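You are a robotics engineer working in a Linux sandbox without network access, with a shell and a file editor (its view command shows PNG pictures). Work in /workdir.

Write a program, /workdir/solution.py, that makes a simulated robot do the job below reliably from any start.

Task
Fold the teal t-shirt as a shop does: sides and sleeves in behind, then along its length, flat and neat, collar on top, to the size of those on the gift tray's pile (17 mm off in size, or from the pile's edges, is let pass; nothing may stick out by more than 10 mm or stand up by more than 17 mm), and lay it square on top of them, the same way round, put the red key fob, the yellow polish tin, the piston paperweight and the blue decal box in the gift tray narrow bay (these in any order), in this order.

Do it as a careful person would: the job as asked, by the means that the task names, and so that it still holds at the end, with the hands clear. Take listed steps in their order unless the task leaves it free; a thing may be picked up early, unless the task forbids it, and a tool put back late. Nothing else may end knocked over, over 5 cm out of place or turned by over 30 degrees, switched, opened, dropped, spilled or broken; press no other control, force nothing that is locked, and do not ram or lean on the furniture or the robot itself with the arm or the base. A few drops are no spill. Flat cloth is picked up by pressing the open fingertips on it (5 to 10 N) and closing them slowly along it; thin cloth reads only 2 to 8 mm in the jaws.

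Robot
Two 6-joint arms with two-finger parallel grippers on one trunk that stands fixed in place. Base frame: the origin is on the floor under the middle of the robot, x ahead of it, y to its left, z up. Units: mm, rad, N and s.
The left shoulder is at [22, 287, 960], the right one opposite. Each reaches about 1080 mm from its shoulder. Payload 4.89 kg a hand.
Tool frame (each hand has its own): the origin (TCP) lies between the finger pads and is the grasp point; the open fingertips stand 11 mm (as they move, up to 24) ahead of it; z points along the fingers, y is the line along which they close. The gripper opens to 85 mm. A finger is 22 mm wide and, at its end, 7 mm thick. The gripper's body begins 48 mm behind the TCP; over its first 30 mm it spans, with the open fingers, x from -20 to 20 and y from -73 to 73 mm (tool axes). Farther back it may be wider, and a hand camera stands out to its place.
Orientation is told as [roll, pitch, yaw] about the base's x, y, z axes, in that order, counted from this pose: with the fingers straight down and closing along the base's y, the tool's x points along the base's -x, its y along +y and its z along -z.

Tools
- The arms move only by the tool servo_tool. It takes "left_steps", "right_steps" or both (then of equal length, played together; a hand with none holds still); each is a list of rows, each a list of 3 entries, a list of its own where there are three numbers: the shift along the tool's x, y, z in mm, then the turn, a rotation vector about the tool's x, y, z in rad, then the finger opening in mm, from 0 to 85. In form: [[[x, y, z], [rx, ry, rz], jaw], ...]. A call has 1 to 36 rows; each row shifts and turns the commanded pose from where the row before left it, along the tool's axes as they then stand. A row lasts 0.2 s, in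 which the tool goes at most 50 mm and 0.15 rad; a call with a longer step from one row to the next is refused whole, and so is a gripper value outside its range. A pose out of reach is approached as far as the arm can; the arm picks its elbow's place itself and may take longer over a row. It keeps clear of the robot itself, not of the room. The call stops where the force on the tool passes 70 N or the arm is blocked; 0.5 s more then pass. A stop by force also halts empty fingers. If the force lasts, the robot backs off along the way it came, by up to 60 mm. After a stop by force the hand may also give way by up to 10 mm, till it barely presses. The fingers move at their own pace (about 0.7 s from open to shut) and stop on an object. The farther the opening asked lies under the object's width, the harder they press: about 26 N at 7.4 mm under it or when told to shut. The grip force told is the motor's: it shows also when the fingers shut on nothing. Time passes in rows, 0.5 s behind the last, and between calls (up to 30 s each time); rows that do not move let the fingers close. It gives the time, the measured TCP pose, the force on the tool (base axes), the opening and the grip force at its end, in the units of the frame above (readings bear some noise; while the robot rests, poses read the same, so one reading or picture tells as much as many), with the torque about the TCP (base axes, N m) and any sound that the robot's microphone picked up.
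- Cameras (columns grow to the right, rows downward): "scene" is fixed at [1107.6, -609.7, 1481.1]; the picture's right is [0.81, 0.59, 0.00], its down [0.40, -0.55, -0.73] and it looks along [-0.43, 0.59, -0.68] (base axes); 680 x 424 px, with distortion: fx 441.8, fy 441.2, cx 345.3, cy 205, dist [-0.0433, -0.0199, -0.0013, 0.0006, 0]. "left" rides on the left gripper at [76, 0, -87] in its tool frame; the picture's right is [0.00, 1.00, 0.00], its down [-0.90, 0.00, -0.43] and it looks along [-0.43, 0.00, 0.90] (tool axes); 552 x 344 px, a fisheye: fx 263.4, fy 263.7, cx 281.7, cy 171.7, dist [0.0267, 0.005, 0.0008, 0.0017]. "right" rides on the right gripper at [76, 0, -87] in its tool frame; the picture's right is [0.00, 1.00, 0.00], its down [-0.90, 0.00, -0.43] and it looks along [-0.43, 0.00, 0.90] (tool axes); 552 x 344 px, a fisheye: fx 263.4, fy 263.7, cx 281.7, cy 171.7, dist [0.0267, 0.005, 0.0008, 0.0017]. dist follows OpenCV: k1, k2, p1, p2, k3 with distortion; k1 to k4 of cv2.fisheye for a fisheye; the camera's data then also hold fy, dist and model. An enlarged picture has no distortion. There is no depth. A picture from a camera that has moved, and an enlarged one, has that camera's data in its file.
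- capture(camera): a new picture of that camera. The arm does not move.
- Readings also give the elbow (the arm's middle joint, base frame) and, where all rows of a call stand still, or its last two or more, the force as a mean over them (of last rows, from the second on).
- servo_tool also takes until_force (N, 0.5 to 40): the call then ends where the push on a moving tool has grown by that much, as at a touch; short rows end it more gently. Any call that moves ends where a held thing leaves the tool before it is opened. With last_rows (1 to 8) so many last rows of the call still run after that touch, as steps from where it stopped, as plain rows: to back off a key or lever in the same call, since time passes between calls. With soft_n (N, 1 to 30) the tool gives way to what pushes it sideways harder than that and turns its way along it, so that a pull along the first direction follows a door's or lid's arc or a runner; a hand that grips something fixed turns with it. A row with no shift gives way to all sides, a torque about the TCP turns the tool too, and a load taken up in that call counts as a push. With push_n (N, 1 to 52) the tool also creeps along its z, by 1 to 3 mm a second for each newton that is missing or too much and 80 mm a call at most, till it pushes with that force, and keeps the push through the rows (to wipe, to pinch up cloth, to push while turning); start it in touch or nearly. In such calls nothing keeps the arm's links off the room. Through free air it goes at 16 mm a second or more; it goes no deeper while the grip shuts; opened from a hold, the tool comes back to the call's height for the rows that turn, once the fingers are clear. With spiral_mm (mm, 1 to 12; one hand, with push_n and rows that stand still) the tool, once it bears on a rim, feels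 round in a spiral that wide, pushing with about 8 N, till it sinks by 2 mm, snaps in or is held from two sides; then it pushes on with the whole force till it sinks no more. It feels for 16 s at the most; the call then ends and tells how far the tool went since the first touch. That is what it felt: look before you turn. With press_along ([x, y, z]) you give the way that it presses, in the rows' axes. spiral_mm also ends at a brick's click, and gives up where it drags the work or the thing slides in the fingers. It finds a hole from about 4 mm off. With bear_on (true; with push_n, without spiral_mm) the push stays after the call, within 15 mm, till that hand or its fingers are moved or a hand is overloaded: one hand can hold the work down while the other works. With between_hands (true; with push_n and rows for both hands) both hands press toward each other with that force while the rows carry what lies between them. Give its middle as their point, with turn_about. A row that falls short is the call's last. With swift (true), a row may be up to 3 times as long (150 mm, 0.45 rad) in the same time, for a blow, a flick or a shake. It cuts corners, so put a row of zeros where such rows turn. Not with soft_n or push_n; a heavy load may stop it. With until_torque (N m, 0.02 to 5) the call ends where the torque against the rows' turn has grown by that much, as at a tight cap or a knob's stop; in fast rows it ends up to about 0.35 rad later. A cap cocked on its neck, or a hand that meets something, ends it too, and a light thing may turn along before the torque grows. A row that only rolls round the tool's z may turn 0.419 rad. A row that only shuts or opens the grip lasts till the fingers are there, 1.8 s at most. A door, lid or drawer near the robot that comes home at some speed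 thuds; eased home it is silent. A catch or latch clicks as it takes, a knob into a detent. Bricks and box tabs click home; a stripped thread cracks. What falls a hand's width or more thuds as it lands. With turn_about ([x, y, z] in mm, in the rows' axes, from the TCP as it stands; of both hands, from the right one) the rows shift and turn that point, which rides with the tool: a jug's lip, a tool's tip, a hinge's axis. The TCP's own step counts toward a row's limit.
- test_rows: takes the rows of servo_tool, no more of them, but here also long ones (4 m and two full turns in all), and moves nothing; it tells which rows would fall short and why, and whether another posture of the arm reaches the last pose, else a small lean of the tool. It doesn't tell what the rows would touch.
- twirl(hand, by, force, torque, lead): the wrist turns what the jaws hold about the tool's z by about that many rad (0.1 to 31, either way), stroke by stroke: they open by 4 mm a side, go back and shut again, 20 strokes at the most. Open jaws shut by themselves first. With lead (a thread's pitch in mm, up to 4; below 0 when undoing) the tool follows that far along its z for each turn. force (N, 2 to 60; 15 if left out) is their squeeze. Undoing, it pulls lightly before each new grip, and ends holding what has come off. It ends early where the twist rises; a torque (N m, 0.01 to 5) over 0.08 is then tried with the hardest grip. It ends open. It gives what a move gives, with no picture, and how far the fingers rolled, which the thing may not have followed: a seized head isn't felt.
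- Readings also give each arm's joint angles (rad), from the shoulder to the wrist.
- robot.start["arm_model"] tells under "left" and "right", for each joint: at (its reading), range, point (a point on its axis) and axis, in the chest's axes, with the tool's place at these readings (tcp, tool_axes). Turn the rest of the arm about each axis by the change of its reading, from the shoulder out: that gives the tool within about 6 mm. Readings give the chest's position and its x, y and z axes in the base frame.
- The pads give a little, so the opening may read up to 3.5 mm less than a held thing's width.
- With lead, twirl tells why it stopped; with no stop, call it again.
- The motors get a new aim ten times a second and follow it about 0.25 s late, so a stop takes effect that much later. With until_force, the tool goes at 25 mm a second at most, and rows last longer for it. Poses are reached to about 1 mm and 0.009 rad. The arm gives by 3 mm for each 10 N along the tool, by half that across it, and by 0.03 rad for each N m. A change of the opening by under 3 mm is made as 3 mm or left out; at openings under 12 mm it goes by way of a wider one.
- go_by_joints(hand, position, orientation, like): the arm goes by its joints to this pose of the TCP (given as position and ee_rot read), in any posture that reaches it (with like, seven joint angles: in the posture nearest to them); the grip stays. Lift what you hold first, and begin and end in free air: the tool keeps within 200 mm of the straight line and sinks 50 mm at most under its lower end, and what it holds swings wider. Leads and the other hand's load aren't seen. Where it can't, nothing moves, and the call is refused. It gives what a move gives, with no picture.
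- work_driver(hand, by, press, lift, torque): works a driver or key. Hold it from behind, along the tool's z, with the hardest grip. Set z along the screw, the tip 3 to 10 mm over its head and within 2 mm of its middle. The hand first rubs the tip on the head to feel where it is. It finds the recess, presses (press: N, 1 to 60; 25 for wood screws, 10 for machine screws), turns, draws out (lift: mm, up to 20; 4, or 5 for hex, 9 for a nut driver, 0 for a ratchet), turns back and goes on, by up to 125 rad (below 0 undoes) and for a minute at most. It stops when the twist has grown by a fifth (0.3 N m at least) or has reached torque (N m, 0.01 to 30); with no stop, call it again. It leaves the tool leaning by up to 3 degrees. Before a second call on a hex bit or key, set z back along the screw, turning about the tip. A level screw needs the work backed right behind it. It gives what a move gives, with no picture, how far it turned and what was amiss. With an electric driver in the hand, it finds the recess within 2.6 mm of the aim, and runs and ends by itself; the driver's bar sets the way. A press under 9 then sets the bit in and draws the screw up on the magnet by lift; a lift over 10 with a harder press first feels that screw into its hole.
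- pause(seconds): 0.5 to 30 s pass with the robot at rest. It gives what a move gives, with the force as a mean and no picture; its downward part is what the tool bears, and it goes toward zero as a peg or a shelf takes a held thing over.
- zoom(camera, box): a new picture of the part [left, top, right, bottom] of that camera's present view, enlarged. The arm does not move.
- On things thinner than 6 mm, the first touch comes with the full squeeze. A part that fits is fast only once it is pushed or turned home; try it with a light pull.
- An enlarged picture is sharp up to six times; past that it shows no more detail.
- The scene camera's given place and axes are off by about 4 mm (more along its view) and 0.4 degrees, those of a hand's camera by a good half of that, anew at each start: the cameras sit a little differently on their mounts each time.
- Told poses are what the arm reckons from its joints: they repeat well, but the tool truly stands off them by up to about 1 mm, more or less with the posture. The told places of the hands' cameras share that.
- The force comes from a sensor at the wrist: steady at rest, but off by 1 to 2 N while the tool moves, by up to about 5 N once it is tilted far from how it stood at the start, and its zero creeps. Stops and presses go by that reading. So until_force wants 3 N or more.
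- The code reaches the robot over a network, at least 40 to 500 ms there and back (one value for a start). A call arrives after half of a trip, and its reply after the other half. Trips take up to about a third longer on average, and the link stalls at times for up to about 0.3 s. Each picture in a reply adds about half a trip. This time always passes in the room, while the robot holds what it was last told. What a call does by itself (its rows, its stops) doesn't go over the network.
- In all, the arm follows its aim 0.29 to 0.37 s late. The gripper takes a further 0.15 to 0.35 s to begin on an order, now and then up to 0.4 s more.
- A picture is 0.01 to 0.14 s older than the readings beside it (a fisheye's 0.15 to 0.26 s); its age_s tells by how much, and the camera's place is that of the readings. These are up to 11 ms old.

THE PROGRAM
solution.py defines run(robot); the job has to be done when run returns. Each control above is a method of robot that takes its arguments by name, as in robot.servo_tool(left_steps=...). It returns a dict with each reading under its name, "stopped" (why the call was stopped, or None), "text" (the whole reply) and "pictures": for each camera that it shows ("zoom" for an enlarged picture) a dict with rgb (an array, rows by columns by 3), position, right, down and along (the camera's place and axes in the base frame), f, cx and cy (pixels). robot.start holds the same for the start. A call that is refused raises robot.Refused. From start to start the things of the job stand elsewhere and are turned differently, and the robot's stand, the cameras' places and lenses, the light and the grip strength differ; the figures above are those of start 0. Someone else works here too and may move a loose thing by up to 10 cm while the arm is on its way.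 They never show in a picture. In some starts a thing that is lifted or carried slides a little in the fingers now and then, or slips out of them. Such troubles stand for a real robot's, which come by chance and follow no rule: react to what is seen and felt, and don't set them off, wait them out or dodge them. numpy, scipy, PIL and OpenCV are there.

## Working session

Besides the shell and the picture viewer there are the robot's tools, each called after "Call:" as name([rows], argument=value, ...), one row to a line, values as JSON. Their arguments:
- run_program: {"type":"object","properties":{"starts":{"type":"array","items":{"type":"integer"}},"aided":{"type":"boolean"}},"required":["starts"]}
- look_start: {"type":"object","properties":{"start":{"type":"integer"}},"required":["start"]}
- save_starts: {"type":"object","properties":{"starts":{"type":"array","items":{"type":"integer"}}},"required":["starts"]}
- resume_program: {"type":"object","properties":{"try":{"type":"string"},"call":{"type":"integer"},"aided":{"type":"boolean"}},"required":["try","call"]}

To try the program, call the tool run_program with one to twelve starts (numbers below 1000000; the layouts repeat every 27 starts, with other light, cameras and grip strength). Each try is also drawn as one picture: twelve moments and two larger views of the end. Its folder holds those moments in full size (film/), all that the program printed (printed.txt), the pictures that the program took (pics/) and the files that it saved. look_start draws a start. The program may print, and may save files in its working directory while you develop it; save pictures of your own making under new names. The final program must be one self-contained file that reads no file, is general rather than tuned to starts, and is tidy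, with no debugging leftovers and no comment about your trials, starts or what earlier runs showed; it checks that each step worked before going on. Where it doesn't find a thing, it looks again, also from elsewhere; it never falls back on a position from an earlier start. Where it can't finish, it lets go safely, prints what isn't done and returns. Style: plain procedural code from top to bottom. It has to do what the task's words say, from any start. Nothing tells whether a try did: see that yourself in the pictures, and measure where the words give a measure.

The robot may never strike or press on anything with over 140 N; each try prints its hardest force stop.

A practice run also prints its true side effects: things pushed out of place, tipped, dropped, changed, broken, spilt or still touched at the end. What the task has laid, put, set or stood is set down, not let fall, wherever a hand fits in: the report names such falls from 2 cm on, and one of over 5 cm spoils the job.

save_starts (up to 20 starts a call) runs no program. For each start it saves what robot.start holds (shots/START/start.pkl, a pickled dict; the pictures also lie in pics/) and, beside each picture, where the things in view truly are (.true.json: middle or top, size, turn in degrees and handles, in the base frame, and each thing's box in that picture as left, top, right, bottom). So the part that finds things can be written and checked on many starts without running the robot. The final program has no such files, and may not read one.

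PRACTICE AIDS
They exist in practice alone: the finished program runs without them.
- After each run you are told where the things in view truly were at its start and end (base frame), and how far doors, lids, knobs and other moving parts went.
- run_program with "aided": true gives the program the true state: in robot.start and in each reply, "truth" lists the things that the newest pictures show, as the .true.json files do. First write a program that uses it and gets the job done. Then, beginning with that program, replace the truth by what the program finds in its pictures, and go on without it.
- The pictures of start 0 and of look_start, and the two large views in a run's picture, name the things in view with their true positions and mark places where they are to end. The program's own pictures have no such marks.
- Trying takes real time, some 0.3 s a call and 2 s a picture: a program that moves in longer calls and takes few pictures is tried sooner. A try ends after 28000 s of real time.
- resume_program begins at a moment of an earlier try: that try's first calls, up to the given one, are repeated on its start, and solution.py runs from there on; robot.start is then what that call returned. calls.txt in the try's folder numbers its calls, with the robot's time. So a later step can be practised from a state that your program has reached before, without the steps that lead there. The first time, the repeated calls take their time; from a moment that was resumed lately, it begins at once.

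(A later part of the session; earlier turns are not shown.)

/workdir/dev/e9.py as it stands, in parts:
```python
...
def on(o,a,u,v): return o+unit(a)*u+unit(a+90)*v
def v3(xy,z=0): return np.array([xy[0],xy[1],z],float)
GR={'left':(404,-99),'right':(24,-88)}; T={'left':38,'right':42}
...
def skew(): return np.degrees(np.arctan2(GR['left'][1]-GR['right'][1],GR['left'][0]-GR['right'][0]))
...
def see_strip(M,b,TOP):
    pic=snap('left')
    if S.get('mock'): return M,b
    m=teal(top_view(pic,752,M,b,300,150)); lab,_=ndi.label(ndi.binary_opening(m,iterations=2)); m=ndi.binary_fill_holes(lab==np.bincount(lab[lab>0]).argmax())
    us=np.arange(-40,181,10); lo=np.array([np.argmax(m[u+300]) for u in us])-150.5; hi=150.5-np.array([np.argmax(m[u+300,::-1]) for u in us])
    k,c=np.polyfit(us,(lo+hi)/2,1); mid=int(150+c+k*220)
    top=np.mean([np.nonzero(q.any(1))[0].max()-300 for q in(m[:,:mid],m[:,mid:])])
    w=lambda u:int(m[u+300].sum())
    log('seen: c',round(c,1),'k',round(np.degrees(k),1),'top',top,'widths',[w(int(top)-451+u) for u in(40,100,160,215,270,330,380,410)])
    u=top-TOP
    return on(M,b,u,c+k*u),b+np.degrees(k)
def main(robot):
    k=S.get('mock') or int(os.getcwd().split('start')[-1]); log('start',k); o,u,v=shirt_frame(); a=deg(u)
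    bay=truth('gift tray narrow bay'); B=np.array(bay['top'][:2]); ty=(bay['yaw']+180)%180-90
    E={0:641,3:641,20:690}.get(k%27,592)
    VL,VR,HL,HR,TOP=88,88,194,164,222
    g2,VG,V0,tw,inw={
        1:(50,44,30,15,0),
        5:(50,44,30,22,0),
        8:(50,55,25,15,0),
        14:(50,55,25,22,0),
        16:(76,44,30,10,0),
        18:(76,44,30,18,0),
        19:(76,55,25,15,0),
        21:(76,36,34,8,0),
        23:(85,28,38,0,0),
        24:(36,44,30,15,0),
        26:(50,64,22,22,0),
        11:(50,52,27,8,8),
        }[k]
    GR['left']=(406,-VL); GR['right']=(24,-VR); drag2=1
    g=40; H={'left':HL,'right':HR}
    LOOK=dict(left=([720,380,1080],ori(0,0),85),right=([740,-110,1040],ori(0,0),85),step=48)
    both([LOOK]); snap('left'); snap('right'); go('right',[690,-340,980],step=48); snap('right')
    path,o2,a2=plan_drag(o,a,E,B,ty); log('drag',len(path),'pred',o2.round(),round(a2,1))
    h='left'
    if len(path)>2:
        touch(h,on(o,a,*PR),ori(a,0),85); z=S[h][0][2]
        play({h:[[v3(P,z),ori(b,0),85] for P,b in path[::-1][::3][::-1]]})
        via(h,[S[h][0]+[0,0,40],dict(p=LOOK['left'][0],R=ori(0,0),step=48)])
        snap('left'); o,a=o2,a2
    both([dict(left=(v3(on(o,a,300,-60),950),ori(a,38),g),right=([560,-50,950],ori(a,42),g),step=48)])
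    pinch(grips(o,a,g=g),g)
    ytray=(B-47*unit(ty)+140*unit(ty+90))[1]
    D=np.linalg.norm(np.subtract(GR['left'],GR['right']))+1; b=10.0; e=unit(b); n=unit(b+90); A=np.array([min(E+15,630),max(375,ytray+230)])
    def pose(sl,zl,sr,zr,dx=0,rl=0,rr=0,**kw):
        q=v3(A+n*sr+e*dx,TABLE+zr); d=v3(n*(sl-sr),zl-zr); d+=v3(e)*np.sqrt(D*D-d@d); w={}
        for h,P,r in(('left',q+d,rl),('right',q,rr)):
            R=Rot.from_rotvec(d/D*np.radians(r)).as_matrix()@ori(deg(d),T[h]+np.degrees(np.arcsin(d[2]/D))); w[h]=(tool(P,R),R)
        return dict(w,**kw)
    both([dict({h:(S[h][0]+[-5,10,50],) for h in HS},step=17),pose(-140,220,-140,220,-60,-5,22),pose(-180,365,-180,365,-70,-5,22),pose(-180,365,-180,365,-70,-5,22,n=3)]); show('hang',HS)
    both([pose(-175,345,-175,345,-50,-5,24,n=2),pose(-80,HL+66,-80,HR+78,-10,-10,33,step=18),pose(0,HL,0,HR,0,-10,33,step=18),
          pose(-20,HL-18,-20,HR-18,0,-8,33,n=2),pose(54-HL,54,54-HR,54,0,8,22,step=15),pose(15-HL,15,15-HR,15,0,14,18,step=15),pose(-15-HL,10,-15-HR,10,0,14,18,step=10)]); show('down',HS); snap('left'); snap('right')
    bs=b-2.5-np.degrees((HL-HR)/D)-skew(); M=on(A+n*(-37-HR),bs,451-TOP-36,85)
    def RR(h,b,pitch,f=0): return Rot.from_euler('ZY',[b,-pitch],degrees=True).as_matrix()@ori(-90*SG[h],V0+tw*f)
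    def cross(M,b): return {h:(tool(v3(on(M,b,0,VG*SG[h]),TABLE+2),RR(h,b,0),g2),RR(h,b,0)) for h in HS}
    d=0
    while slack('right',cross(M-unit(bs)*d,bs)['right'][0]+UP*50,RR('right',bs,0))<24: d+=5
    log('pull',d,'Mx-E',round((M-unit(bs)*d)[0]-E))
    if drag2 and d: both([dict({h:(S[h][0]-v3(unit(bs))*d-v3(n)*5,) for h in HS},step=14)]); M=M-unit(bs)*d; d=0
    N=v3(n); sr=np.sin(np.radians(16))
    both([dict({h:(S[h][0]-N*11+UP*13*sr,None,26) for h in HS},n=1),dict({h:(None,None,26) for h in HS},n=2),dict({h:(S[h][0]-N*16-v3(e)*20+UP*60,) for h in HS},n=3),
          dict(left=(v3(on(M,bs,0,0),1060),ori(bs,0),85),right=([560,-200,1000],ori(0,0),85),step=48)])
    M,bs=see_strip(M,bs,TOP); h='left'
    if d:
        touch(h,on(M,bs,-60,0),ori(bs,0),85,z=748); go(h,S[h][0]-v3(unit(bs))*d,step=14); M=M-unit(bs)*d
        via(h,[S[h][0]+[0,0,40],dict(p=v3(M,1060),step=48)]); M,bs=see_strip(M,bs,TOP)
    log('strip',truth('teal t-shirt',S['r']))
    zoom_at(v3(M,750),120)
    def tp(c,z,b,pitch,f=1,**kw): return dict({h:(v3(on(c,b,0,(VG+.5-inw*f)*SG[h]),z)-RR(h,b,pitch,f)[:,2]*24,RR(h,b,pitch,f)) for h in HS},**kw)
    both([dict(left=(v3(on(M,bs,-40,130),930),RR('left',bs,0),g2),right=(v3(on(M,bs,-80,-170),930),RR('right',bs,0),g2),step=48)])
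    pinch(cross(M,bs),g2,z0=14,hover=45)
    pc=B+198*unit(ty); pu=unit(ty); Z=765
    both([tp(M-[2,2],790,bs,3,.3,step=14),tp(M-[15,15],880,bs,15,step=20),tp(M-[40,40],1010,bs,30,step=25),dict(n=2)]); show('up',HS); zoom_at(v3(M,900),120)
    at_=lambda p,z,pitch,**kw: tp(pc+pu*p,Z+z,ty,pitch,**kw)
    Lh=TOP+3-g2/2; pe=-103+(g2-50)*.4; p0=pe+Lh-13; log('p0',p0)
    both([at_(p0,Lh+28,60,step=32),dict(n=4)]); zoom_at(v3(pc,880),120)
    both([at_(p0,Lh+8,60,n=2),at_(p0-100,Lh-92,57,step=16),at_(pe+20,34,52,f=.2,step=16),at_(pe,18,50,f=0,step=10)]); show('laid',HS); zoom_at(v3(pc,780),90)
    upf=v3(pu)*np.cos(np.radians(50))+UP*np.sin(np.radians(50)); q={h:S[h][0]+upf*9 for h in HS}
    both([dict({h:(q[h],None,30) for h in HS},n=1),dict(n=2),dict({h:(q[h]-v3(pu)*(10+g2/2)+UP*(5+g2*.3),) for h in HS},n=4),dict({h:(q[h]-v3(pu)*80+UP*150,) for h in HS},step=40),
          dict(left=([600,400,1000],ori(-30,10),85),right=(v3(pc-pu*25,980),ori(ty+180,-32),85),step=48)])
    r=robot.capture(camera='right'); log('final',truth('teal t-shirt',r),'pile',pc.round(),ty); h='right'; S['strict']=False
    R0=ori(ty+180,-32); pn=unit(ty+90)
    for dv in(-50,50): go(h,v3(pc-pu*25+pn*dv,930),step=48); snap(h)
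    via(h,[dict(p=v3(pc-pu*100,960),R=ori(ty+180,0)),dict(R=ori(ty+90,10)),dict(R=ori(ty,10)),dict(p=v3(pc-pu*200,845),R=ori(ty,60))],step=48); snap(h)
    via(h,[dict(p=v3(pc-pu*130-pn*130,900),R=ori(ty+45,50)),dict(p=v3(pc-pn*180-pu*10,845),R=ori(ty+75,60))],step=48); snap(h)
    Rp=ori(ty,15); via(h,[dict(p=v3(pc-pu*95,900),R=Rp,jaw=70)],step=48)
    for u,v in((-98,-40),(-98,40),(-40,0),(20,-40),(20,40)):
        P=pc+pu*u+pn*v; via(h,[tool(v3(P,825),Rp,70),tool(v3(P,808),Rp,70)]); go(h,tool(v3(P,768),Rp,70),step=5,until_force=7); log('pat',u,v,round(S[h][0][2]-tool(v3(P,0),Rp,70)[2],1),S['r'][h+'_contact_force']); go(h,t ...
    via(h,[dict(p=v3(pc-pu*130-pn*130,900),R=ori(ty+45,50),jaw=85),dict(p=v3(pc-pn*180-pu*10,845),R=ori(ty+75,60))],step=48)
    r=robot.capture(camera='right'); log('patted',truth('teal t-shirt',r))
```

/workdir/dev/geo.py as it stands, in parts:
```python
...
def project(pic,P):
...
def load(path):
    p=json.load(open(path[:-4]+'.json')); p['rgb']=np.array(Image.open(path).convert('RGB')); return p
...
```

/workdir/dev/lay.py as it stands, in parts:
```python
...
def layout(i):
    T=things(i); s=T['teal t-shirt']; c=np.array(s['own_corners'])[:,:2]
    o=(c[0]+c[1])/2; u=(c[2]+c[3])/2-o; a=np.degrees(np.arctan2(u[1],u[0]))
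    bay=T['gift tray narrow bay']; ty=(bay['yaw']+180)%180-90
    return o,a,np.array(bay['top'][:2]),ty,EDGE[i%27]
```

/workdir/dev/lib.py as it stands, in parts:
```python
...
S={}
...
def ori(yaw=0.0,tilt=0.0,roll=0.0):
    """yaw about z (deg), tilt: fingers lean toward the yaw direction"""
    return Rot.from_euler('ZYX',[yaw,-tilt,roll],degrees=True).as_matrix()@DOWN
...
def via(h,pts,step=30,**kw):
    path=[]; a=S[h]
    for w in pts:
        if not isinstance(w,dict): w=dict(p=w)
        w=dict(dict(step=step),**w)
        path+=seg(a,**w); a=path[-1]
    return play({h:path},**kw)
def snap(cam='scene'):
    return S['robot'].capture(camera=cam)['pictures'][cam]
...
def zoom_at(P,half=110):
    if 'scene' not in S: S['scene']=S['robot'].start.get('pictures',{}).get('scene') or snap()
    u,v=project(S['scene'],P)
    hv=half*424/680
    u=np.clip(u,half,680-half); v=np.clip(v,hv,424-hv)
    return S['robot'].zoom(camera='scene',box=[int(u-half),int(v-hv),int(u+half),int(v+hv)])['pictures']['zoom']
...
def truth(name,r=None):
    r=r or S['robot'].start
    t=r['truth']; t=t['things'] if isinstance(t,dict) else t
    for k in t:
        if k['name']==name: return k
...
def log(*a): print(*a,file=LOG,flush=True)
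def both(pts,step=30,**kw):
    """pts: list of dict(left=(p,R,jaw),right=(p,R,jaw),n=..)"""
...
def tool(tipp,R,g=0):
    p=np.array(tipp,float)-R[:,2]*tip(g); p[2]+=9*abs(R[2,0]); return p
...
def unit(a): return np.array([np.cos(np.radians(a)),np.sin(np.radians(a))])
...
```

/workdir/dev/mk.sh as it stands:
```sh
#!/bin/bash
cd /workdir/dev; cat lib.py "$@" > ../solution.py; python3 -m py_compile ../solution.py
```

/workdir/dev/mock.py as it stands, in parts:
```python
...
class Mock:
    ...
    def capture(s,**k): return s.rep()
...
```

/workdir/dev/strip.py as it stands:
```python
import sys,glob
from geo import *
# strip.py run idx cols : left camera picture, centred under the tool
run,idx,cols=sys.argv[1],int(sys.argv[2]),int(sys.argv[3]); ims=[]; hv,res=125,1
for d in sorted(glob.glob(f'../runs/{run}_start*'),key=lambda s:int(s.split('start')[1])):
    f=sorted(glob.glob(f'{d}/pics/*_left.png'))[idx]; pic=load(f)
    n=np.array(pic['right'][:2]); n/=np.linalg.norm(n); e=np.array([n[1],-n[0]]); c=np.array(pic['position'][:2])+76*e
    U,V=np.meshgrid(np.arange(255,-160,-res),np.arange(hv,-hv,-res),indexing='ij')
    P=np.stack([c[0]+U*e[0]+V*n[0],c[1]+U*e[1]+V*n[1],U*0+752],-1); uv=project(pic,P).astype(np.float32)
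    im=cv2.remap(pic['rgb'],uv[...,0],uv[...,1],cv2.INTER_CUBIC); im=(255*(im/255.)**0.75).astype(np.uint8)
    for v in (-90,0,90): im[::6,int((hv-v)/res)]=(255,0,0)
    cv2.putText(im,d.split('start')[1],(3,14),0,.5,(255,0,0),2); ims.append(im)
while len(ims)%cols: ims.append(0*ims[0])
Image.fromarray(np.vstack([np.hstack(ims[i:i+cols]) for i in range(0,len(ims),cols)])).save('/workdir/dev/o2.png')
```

View /workdir/dev/o2.png

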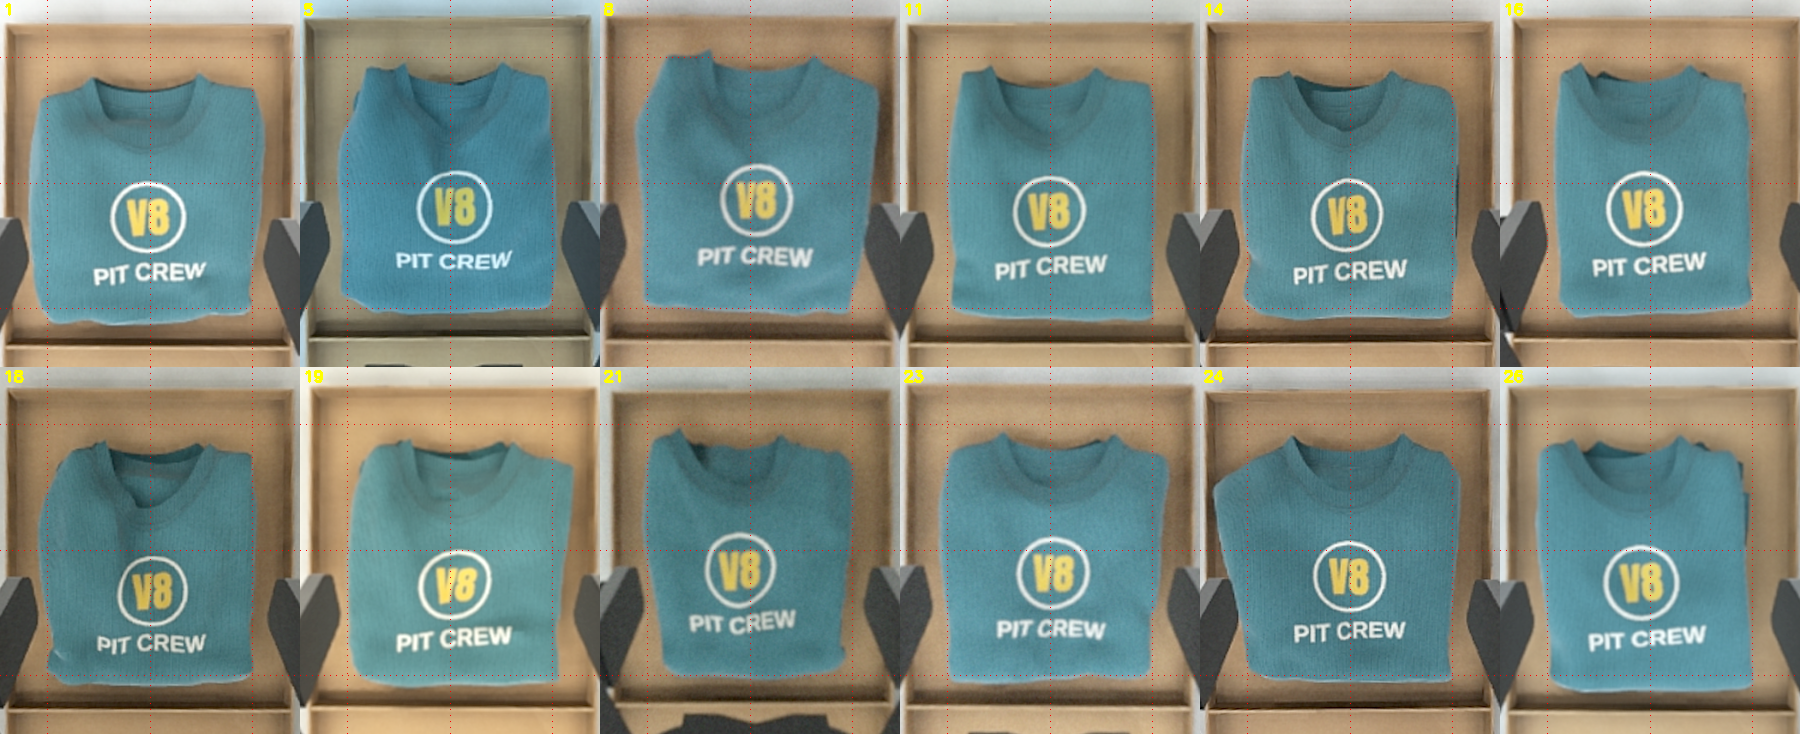

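View /workdir/dev/o.png

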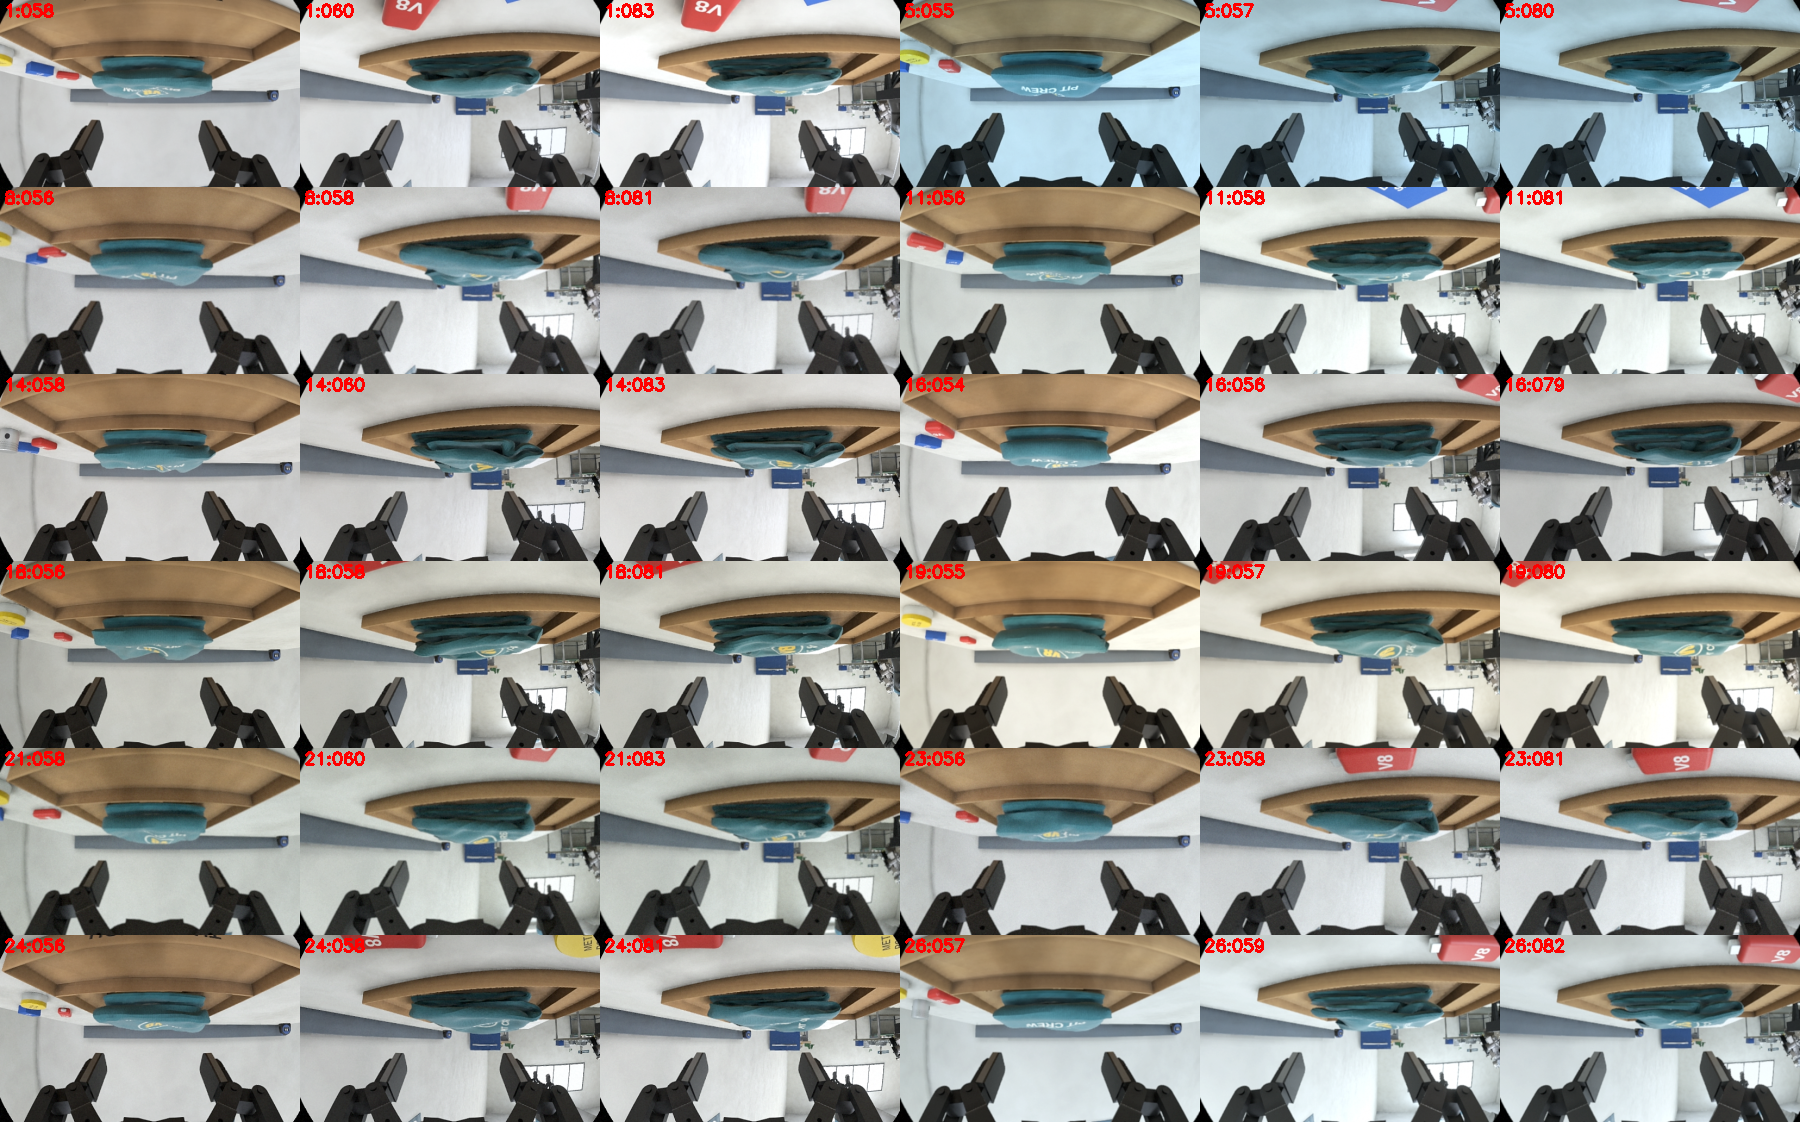

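```bash
cd /workdir/dev; cat > side.py <<'E'
import sys,glob
from geo import *; from lay import layout
# side.py run idxlist starts : orthographic-like resample on the vertical plane through the pile centre
run=sys.argv[1]; idx=list(map(int,sys.argv[2].split(','))); rows=[]
for s in sys.argv[3:]:
    o,a,B,ty,E=layout(int(s)%27); e=np.array([np.cos(np.radians(ty)),np.sin(np.radians(ty))]); n=np.array([-e[1],e[0]]); c=B+198*e; row=[]
    for i in idx:
        pic=load(sorted(glob.glob(f'../runs/{run}_start{s}/pics/*_right.png'))[i]); al=np.array(pic['along'][:2]); ax,c0=(n,c-70*e) if abs(al@e)>.7 else (e,c-40*n)
        U,Z=np.meshgrid(np.arange(-140,140,.5),np.arange(830,735,-.5)); P=np.stack([c0[0]+U*ax[0],c0[1]+U*ax[1],Z],-1); uv=project(pic,P).astype(np.float32)
        im=cv2.remap(pic['rgb'],uv[...,0],uv[...,1],cv2.INTER_CUBIC); im=(255*(im/255.)**0.6).astype(np.uint8)
        for z in (765,785,805): im[(830-z)*2,::6]=(255,0,0)
        cv2.putText(im,s,(3,14),0,.5,(255,0,0),2); row.append(im)
    rows.append(np.hstack(row))
Image.fromarray(np.vstack(rows)).save('o.png')
E
python3 side.py 015 -3,-2,-1 11 14 16 26 18
```

```text
(no output)
```

View /workdir/dev/o.png

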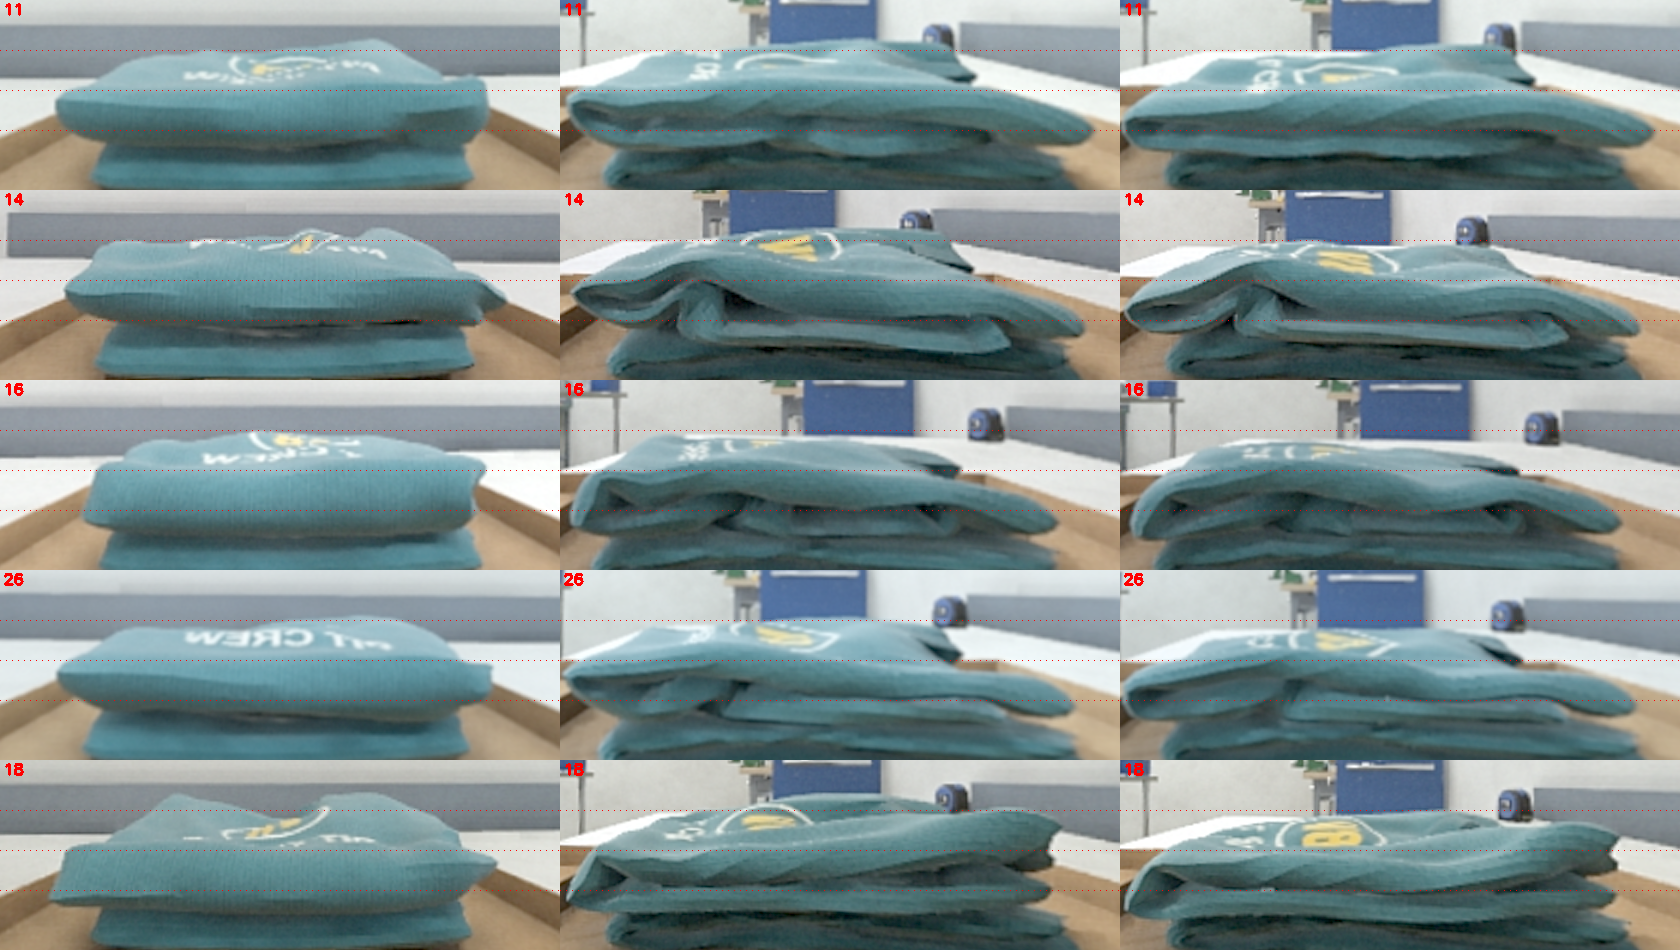

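```bash
cd /workdir/dev; ls ../runs/015_start16/pics | grep png | tr '\n' ' '; python3 - <<'E'
import glob,cv2,numpy as np
rows=[]
for s in (16,14,21):
    L=sorted(glob.glob(f'../runs/015_start{s}/pics/*_left.png')); R=sorted(glob.glob(f'../runs/015_start{s}/pics/*_right.png'))
    rows.append(np.hstack([cv2.imread(L[-2]),cv2.imread(R[3])]))
cv2.imwrite('o.png',np.vstack(rows))
E
python3 strip.py 015 -1 6
```

```text
000_left.png 000_right.png 000_scene.png 002_left.png 003_right.png 006_right.png 012_left.png 024_left.png 025_right.png 029_left.png 030_zoom.png 039_zoom.png 042_zoom.png 044_zoom.png 047_right.png 049_right.png 051_right.png 054_right.png 056_right.png 079_right.png 
```

View /workdir/dev/o.png

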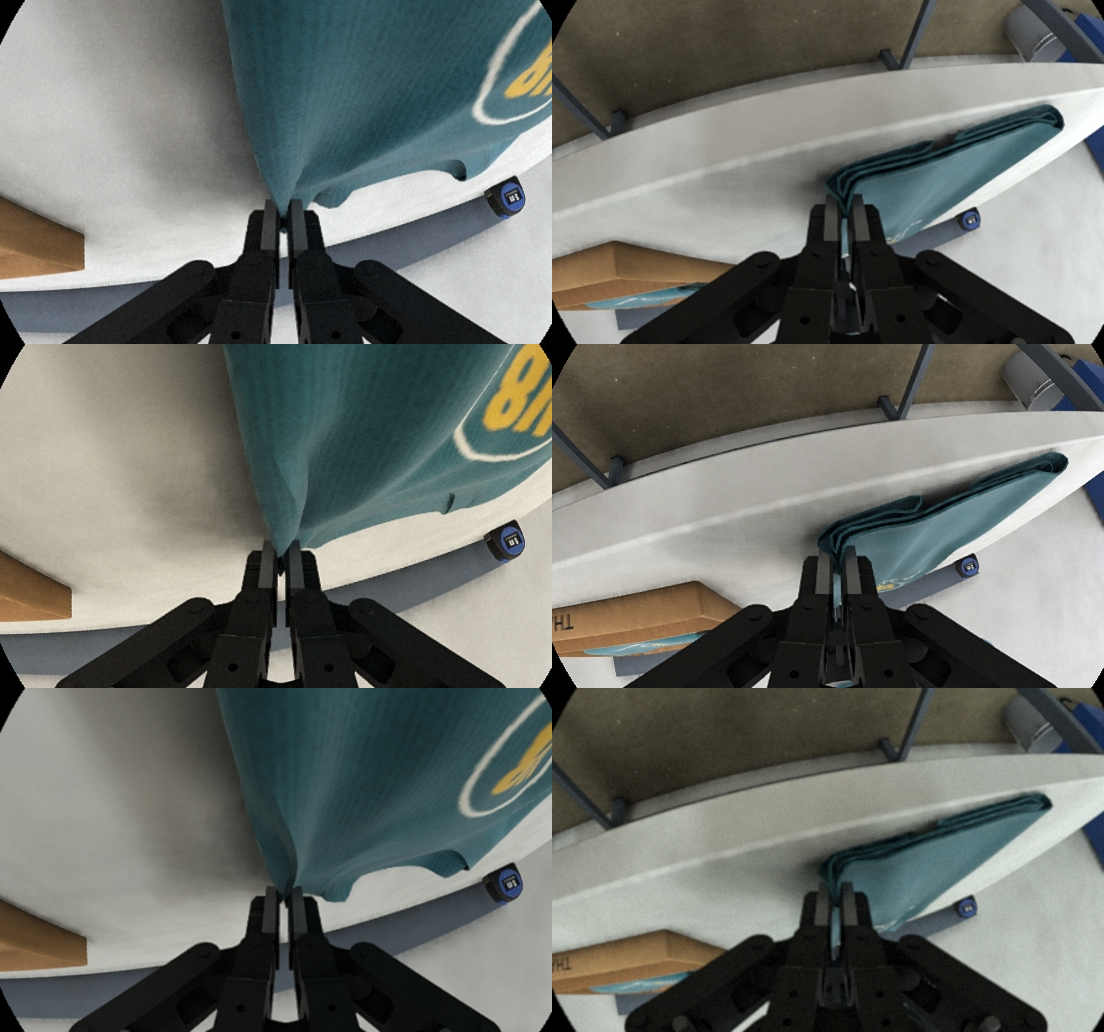

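View /workdir/dev/o2.png

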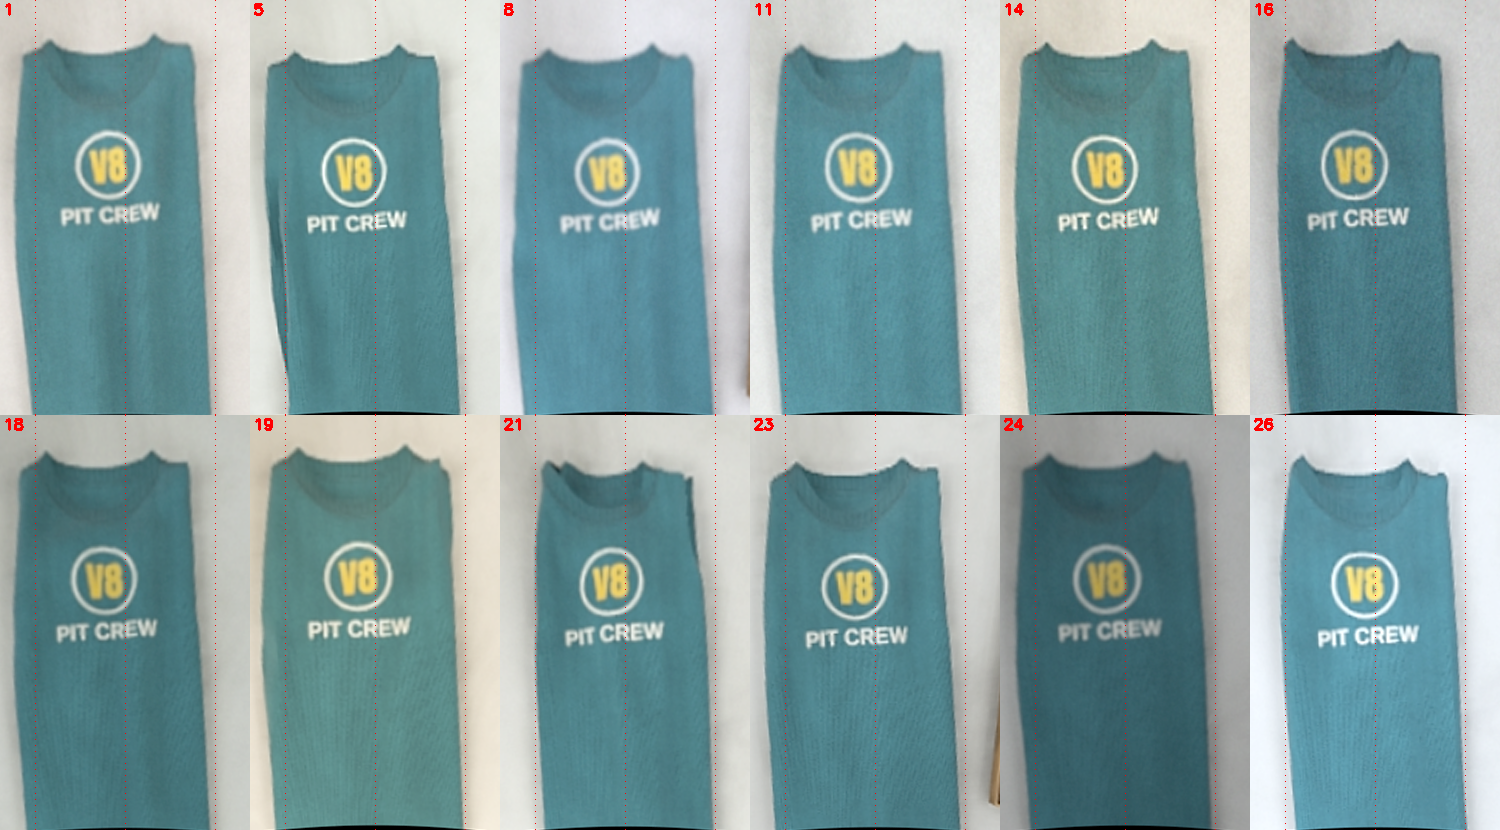

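```bash
cd /workdir/dev; cat > st.py <<'E'
import sys,glob,ast,re,numpy as np
for run in sys.argv[1:]:
  for d in sorted(glob.glob(f'../runs/{run}_start*'),key=lambda s:int(s.split('start')[1])):
    k=int(d.split('start')[1]); L=open(d+'/log.txt').read().split('\n'); g=lambda p:[l for l in L if l.startswith(p)]
    if not g('strip'): continue
    t=ast.literal_eval(g('strip')[0][6:]); c=np.array(t['corners'])[:,:2]; nk=np.array(t['neck'][:2]); own=np.array(t['own_corners'])[:,:2]
    s=c[np.argsort(c[:,0])]; e=s[2:].mean(0)-s[:2].mean(0); e/=np.linalg.norm(e); n=np.array([-e[1],e[0]])
    f=lambda p:(int((p-nk)@e+436),int((p-nk)@n))
    gaps=[re.search(r'gap ([\d.]+)',l).group(1) for l in g('shut')[:2]+g('down')]
    print(run,k,g('seen')[0].split('widths')[1],'hemL,hemR,slvR,slvL',[f(p) for p in own],gaps,g('drag')[0][5:8],g('pull')[0][5:8])
E
python3 st.py 014 015
```

```text
014 1  [0, 158, 161, 162, 162, 159, 156, 152] hemL,hemR,slvR,slvL [(13, -27), (8, -36), (356, 36), (280, -42)] ['3.3', '3.7', '3.0', '3.3'] 27  35 
014 5  [0, 179, 181, 180, 179, 173, 167, 165] hemL,hemR,slvR,slvL [(25, 18), (17, -29), (358, 33), (309, -54)] ['3.1', '3.6', '3.1', '3.6'] 12  40 
014 8  [0, 170, 173, 175, 176, 176, 172, 169] hemL,hemR,slvR,slvL [(31, 19), (19, -16), (357, 58), (311, -39)] ['4.3', '4.0', '4.0', '4.0'] 22  45 
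014 11  [0, 171, 174, 175, 175, 172, 166, 164] hemL,hemR,slvR,slvL [(15, 15), (9, -20), (350, 49), (309, -55)] ['4.0', '4.0', '4.0', '4.0'] 22  35 
014 14  [0, 174, 176, 176, 172, 168, 163, 160] hemL,hemR,slvR,slvL [(24, 20), (16, -23), (352, 45), (308, -60)] ['4.1', '4.1', '4.1', '4.1'] 22  40 
014 16  [0, 171, 170, 172, 171, 171, 171, 166] hemL,hemR,slvR,slvL [(30, 3), (21, -18), (354, 57), (306, -41)] ['4.8', '3.7', '3.7', '3.7'] 10  45 
014 18  [0, 181, 180, 177, 173, 171, 168, 164] hemL,hemR,slvR,slvL [(48, 6), (36, -53), (357, 39), (303, -53)] ['2.9', '3.3', '2.9', '3.3'] 14  50 
014 19  [0, 176, 178, 178, 174, 169, 163, 160] hemL,hemR,slvR,slvL [(33, 9), (17, -34), (348, 45), (307, -71)] ['3.1', '3.8', '3.1', '3.8'] 19  45 
014 21  [0, 180, 181, 182, 180, 174, 167, 162] hemL,hemR,slvR,slvL [(32, 9), (21, -35), (354, 49), (312, -62)] ['3.7', '4.0', '3.7', '4.0'] 19  45 
014 23  [0, 164, 165, 165, 164, 163, 159, 157] hemL,hemR,slvR,slvL [(50, -5), (45, -32), (357, 45), (299, -45)] ['3.9', '3.6', '3.6', '3.6'] 17  65 
014 24  [0, 161, 161, 162, 160, 153, 144, 140] hemL,hemR,slvR,slvL [(47, -13), (33, -36), (348, 38), (294, -48)] ['3.6', '3.1', '3.1', '3.1'] 10  55 
014 26  [0, 163, 160, 155, 157, 160, 157, 155] hemL,hemR,slvR,slvL [(35, 17), (27, -8), (346, 48), (310, -40)] ['4.0', '3.6', '4.0', '3.6'] 9 p 55 
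015 1  [0, 177, 181, 185, 184, 181, 174, 171] hemL,hemR,slvR,slvL [(30, 20), (11, -37), (353, 44), (307, -46)] ['3.0', '3.7', '3.0', '3.7'] 26  45 
015 5  [0, 169, 175, 180, 178, 177, 172, 171] hemL,hemR,slvR,slvL [(27, 17), (19, -25), (355, 39), (309, -50)] ['4.0', '3.6', '3.6', '3.6'] 12  45 
015 8  [0, 188, 189, 190, 184, 178, 174, 171] hemL,hemR,slvR,slvL [(42, 30), (23, -36), (355, 52), (311, -52)] ['4.3', '4.3', '4.0', '4.3'] 22  50 
015 11  [0, 179, 180, 181, 176, 170, 166, 162] hemL,hemR,slvR,slvL [(30, 12), (19, -38), (353, 34), (304, -61)] ['3.1', '3.1', '3.1', '3.1'] 22  45 
015 14  [0, 183, 184, 186, 182, 177, 171, 167] hemL,hemR,slvR,slvL [(36, 23), (22, -28), (356, 37), (308, -54)] ['3.5', '4.1', '3.5', '3.5'] 22  50 
015 16  [0, 166, 168, 170, 169, 166, 162, 157] hemL,hemR,slvR,slvL [(20, -14), (19, -38), (356, 41), (280, -31)] ['3.7', '3.7', '3.7', '3.7'] 10  45 
015 18  [0, 183, 185, 186, 183, 177, 171, 169] hemL,hemR,slvR,slvL [(30, 22), (18, -25), (354, 36), (310, -51)] ['3.3', '3.5', '3.3', '3.5'] 14  45 
015 19  [0, 185, 186, 189, 187, 184, 180, 176] hemL,hemR,slvR,slvL [(30, 18), (25, -31), (356, 43), (308, -47)] ['3.5', '3.5', '3.5', '3.1'] 19  50 
015 21  [0, 167, 169, 170, 170, 165, 158, 151] hemL,hemR,slvR,slvL [(27, -18), (20, -51), (361, 20), (283, -48)] ['4.0', '3.7', '4.0', '3.7'] 19  40 
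015 23  [0, 184, 185, 185, 182, 178, 172, 170] hemL,hemR,slvR,slvL [(41, 16), (35, -29), (356, 47), (305, -49)] ['3.6', '3.9', '3.6', '3.9'] 17  55 
015 24  [0, 179, 182, 186, 186, 180, 173, 168] hemL,hemR,slvR,slvL [(29, 22), (20, -28), (349, 30), (312, -54)] ['2.9', '2.9', '2.9', '2.9'] 11  45 
015 26  [0, 170, 170, 173, 174, 171, 164, 160] hemL,hemR,slvR,slvL [(40, -10), (34, -49), (352, 46), (298, -49)] ['3.6', '4.0', '3.6', '3.6'] 10  55 
```

```bash
cd /workdir/dev; python3 - <<'E'
s=open('e9.py').read()
a=s.index("    VL,VR,HL,HR,TOP="); b=s.index("    GR['left']=(406")
s=s[:a]+'''    VL,VR,HL,HR,TOP=88,88,192,162,224
    g2,VG,V0,tw,inw=76,50,27,8,3
    dragin,press={1:(0,0),5:(0,0),8:(0,0),11:(0,1),14:(0,1),16:(0,1),18:(1,0),19:(1,0),21:(1,0),23:(1,1),24:(1,1),26:(1,1)}[k]
    HL+=8*dragin; HR+=8*dragin
'''+s[b:]
s=s.replace("pose(-180,365,-180,365,-70,-5,22,n=3)]","pose(-180,365,-180,365,-70,-5,22,n=14)]")
s=s.replace("both([pose(-175,345,-175,345,-50,-5,24,n=2),pose(-80,HL+66,-80,HR+78,-10,-10,33,step=18),pose(0,HL,0,HR,0,-10,33,step=18),",
 "both([pose(-175,345,-175,345,-50,-5,24,n=2)]+([pose(-130,HL+70,-130,HR+82,-15,-10,30,step=18),pose(-50,HL,-50,HR,0,-10,33,step=18)] if dragin else [pose(-80,HL+66,-80,HR+78,-10,-10,33,step=18)])+[pose(0,HL,0,HR,0,-10,33,step=18),")
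s=s.replace("; snap('left'); snap('right')\n    bs=","\n    bs=")
s=s.replace("bs=b-2.5-np.degrees((HL-HR)/D)-skew(); M=on(A+n*(-37-HR),bs,451-TOP-36,85)","bs=b-1-np.degrees((HL-HR)/D)-skew(); M=on(A+n*(-37-HR),bs,451-TOP-36,95)")
s=s.replace("    log('strip',truth","    S['W']=S.get('W',176); log('strip',truth")
s=s.replace("    u=top-TOP\n","    u=top-TOP; S['W']=w(int(u)+60)\n")
s=s.replace("    zoom_at(v3(M,750),120)\n",'''    if press:
        Rp=ori(bs-90,0); pts=[dict(p=v3(M,900),R=Rp,step=48)]
        for sg in(1,-1):
            for u in(55,76,97,139)[::sg]:
                P=on(M,bs,u,sg*(S['W']/2-12-u*.05)); pts+=[dict(p=tool(v3(P,772),Rp,85),step=40),dict(p=tool(v3(P,741.5),Rp,85),n=2),dict(n=2),dict(p=tool(v3(P,772),Rp,85),n=1),dict(n=1)]
        via('left',pts+[dict(p=v3(M,1060),R=ori(bs,0),step=48)]); M,bs=see_strip(M,bs,TOP); log('pressed',truth('teal t-shirt',S['r']) if S.get('mock') else truth('teal t-shirt',robot.capture(camera='left')))
''')
s=s.replace("p0=pe+Lh-13;","p0=pe+Lh+22;")
s=s.replace("both([at_(p0,Lh+28,60,step=32),dict(n=4)]); zoom_at(v3(pc,880),120)","both([at_(p0,Lh+34,60,step=32),dict(n=6)]); zoom_at(v3(pc,880),120)")
s=s.replace("at_(p0,Lh+8,60,n=2),at_(p0-100,Lh-92,57,step=16),at_(pe+20,34,52,f=.2,step=16)","at_(p0,Lh+12,60,n=2),at_(p0-100,Lh-80,57,step=16),at_(pe+30,34,52,f=.2,step=16)")
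s=s.replace("; zoom_at(v3(M,900),120)","")
s=s.replace("; zoom_at(v3(pc,780),90)","")
a=s.index("    R0=ori(ty+180,-32)")
s=s[:a]+'''    pn=unit(ty+90); Rp=ori(ty,10)
    pts=[dict(p=v3(pc-pu*100,960),R=ori(ty+180,0)),dict(R=ori(ty+90,10)),dict(R=Rp)]
    for u,v in((-100,-36),(-100,36),(-70,20),(-70,-20),(-35,-30),(-35,30),(0,15),(0,-15),(35,-30),(35,30),(60,0)):
        P=pc+pu*u+pn*v; pts+=[dict(p=tool(v3(P,812),Rp,70),jaw=70,step=40),dict(p=tool(v3(P,770 if u<-80 else 774),Rp,70),n=3),dict(n=1),dict(p=tool(v3(P,812),Rp,70),n=1),dict(n=1)]
    via(h,pts+[dict(p=v3(pc-pu*100,900),jaw=85)],step=48)
    via(h,[dict(p=v3(pc-pu*130-pn*130,900),R=ori(ty+45,50),jaw=85),dict(p=v3(pc-pn*180-pu*10,855),R=ori(ty+75,58))],step=48); snap(h)
    via(h,[dict(p=v3(pc-pu*100-pn*100,960),R=ori(ty+90,0)),dict(p=v3(pc-pu*25,980),R=ori(ty+180,-32))],step=48)
    r=robot.capture(camera='right'); log('patted',truth('teal t-shirt',r),'pile',pc.round(),ty)
'''
open('e10.py','w').write(s)
E
./mk.sh e10.py; python3 mock.py 1 5 8 14 16 18 19 21 23 24 26 11; grep -n "dragin" e10.py | cut -c1-150
```

```text
1 t 105 []
5 t 104 [(28, 348, 11, 425), (29, 348, 11, 426)]
8 t 106 [(28, 348, -22, 329), (29, 348, -22, 335)]
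14 t 124 [(31, 348, -9, 358), (32, 348, -9, 361)]
16 t 124 [(31, 348, -15, 375), (32, 348, -15, 390)]
18 t 105 [(28, 348, -4, 425), (29, 348, -4, 428)]
19 t 105 []
21 t 105 [(28, 348, -26, 388), (29, 348, -26, 393)]
23 t 124 [(31, 348, -28, 313), (32, 348, -28, 315)]
24 t 124 [(31, 348, 16, 363), (32, 348, 16, 369)]
26 t 124 [(31, 348, 13, 364), (32, 348, 13, 375)]
11 t 124 [(29, 348, 11, 390), (30, 348, 14, 360), (31, 348, -64, 386), (32, 348, -64, 395)]
49:    dragin,press={1:(0,0),5:(0,0),8:(0,0),11:(0,1),14:(0,1),16:(0,1),18:(1,0),19:(1,0),21:(1,0),23:(1,1),24:(1,1),26:(1,1)}[k]
50:    HL+=8*dragin; HR+=8*dragin
72:    both([pose(-175,345,-175,345,-50,-5,24,n=2)]+([pose(-130,HL+70,-130,HR+82,-15,-10,30,step=18),pose(-50,HL,-50,HR,0,-10,33,step=18)] if dragin e
```

```bash
cd /workdir/dev; python3 - <<'E'
s=open('e10.py').read()
s=s.replace("Rp=ori(ty,10)\n    pts=[dict(p=v3(pc-pu*100,960),R=ori(ty+180,0)),dict(R=ori(ty+90,10)),dict(R=Rp)]","Rp=ori(ty+180,-32)\n    pts=[]")
s=s.replace("via(h,[dict(p=v3(pc-pu*130-pn*130,900),R=ori(ty+45,50),jaw=85),dict(p=v3(pc-pn*180-pu*10,855),R=ori(ty+75,58))],step=48); snap(h)",
"via(h,[dict(p=v3(pc-pu*100-pn*100,960),R=ori(ty+90,0)),dict(p=v3(pc-pn*180-pu*10,855),R=ori(ty+75,58))],step=48); snap(h)")
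open('e10.py','w').write(s)
E
./mk.sh e10.py; python3 mock.py 1 5 8 14 16 18 19 21 23 24 26 11
```

```text
1 t 101 []
5 t 100 []
8 t 102 []
14 t 120 []
16 t 119 []
18 t 100 []
19 t 100 []
21 t 101 []
23 t 120 []
24 t 119 []
26 t 119 []
11 t 120 [(31, 348, 15, 374)]
```

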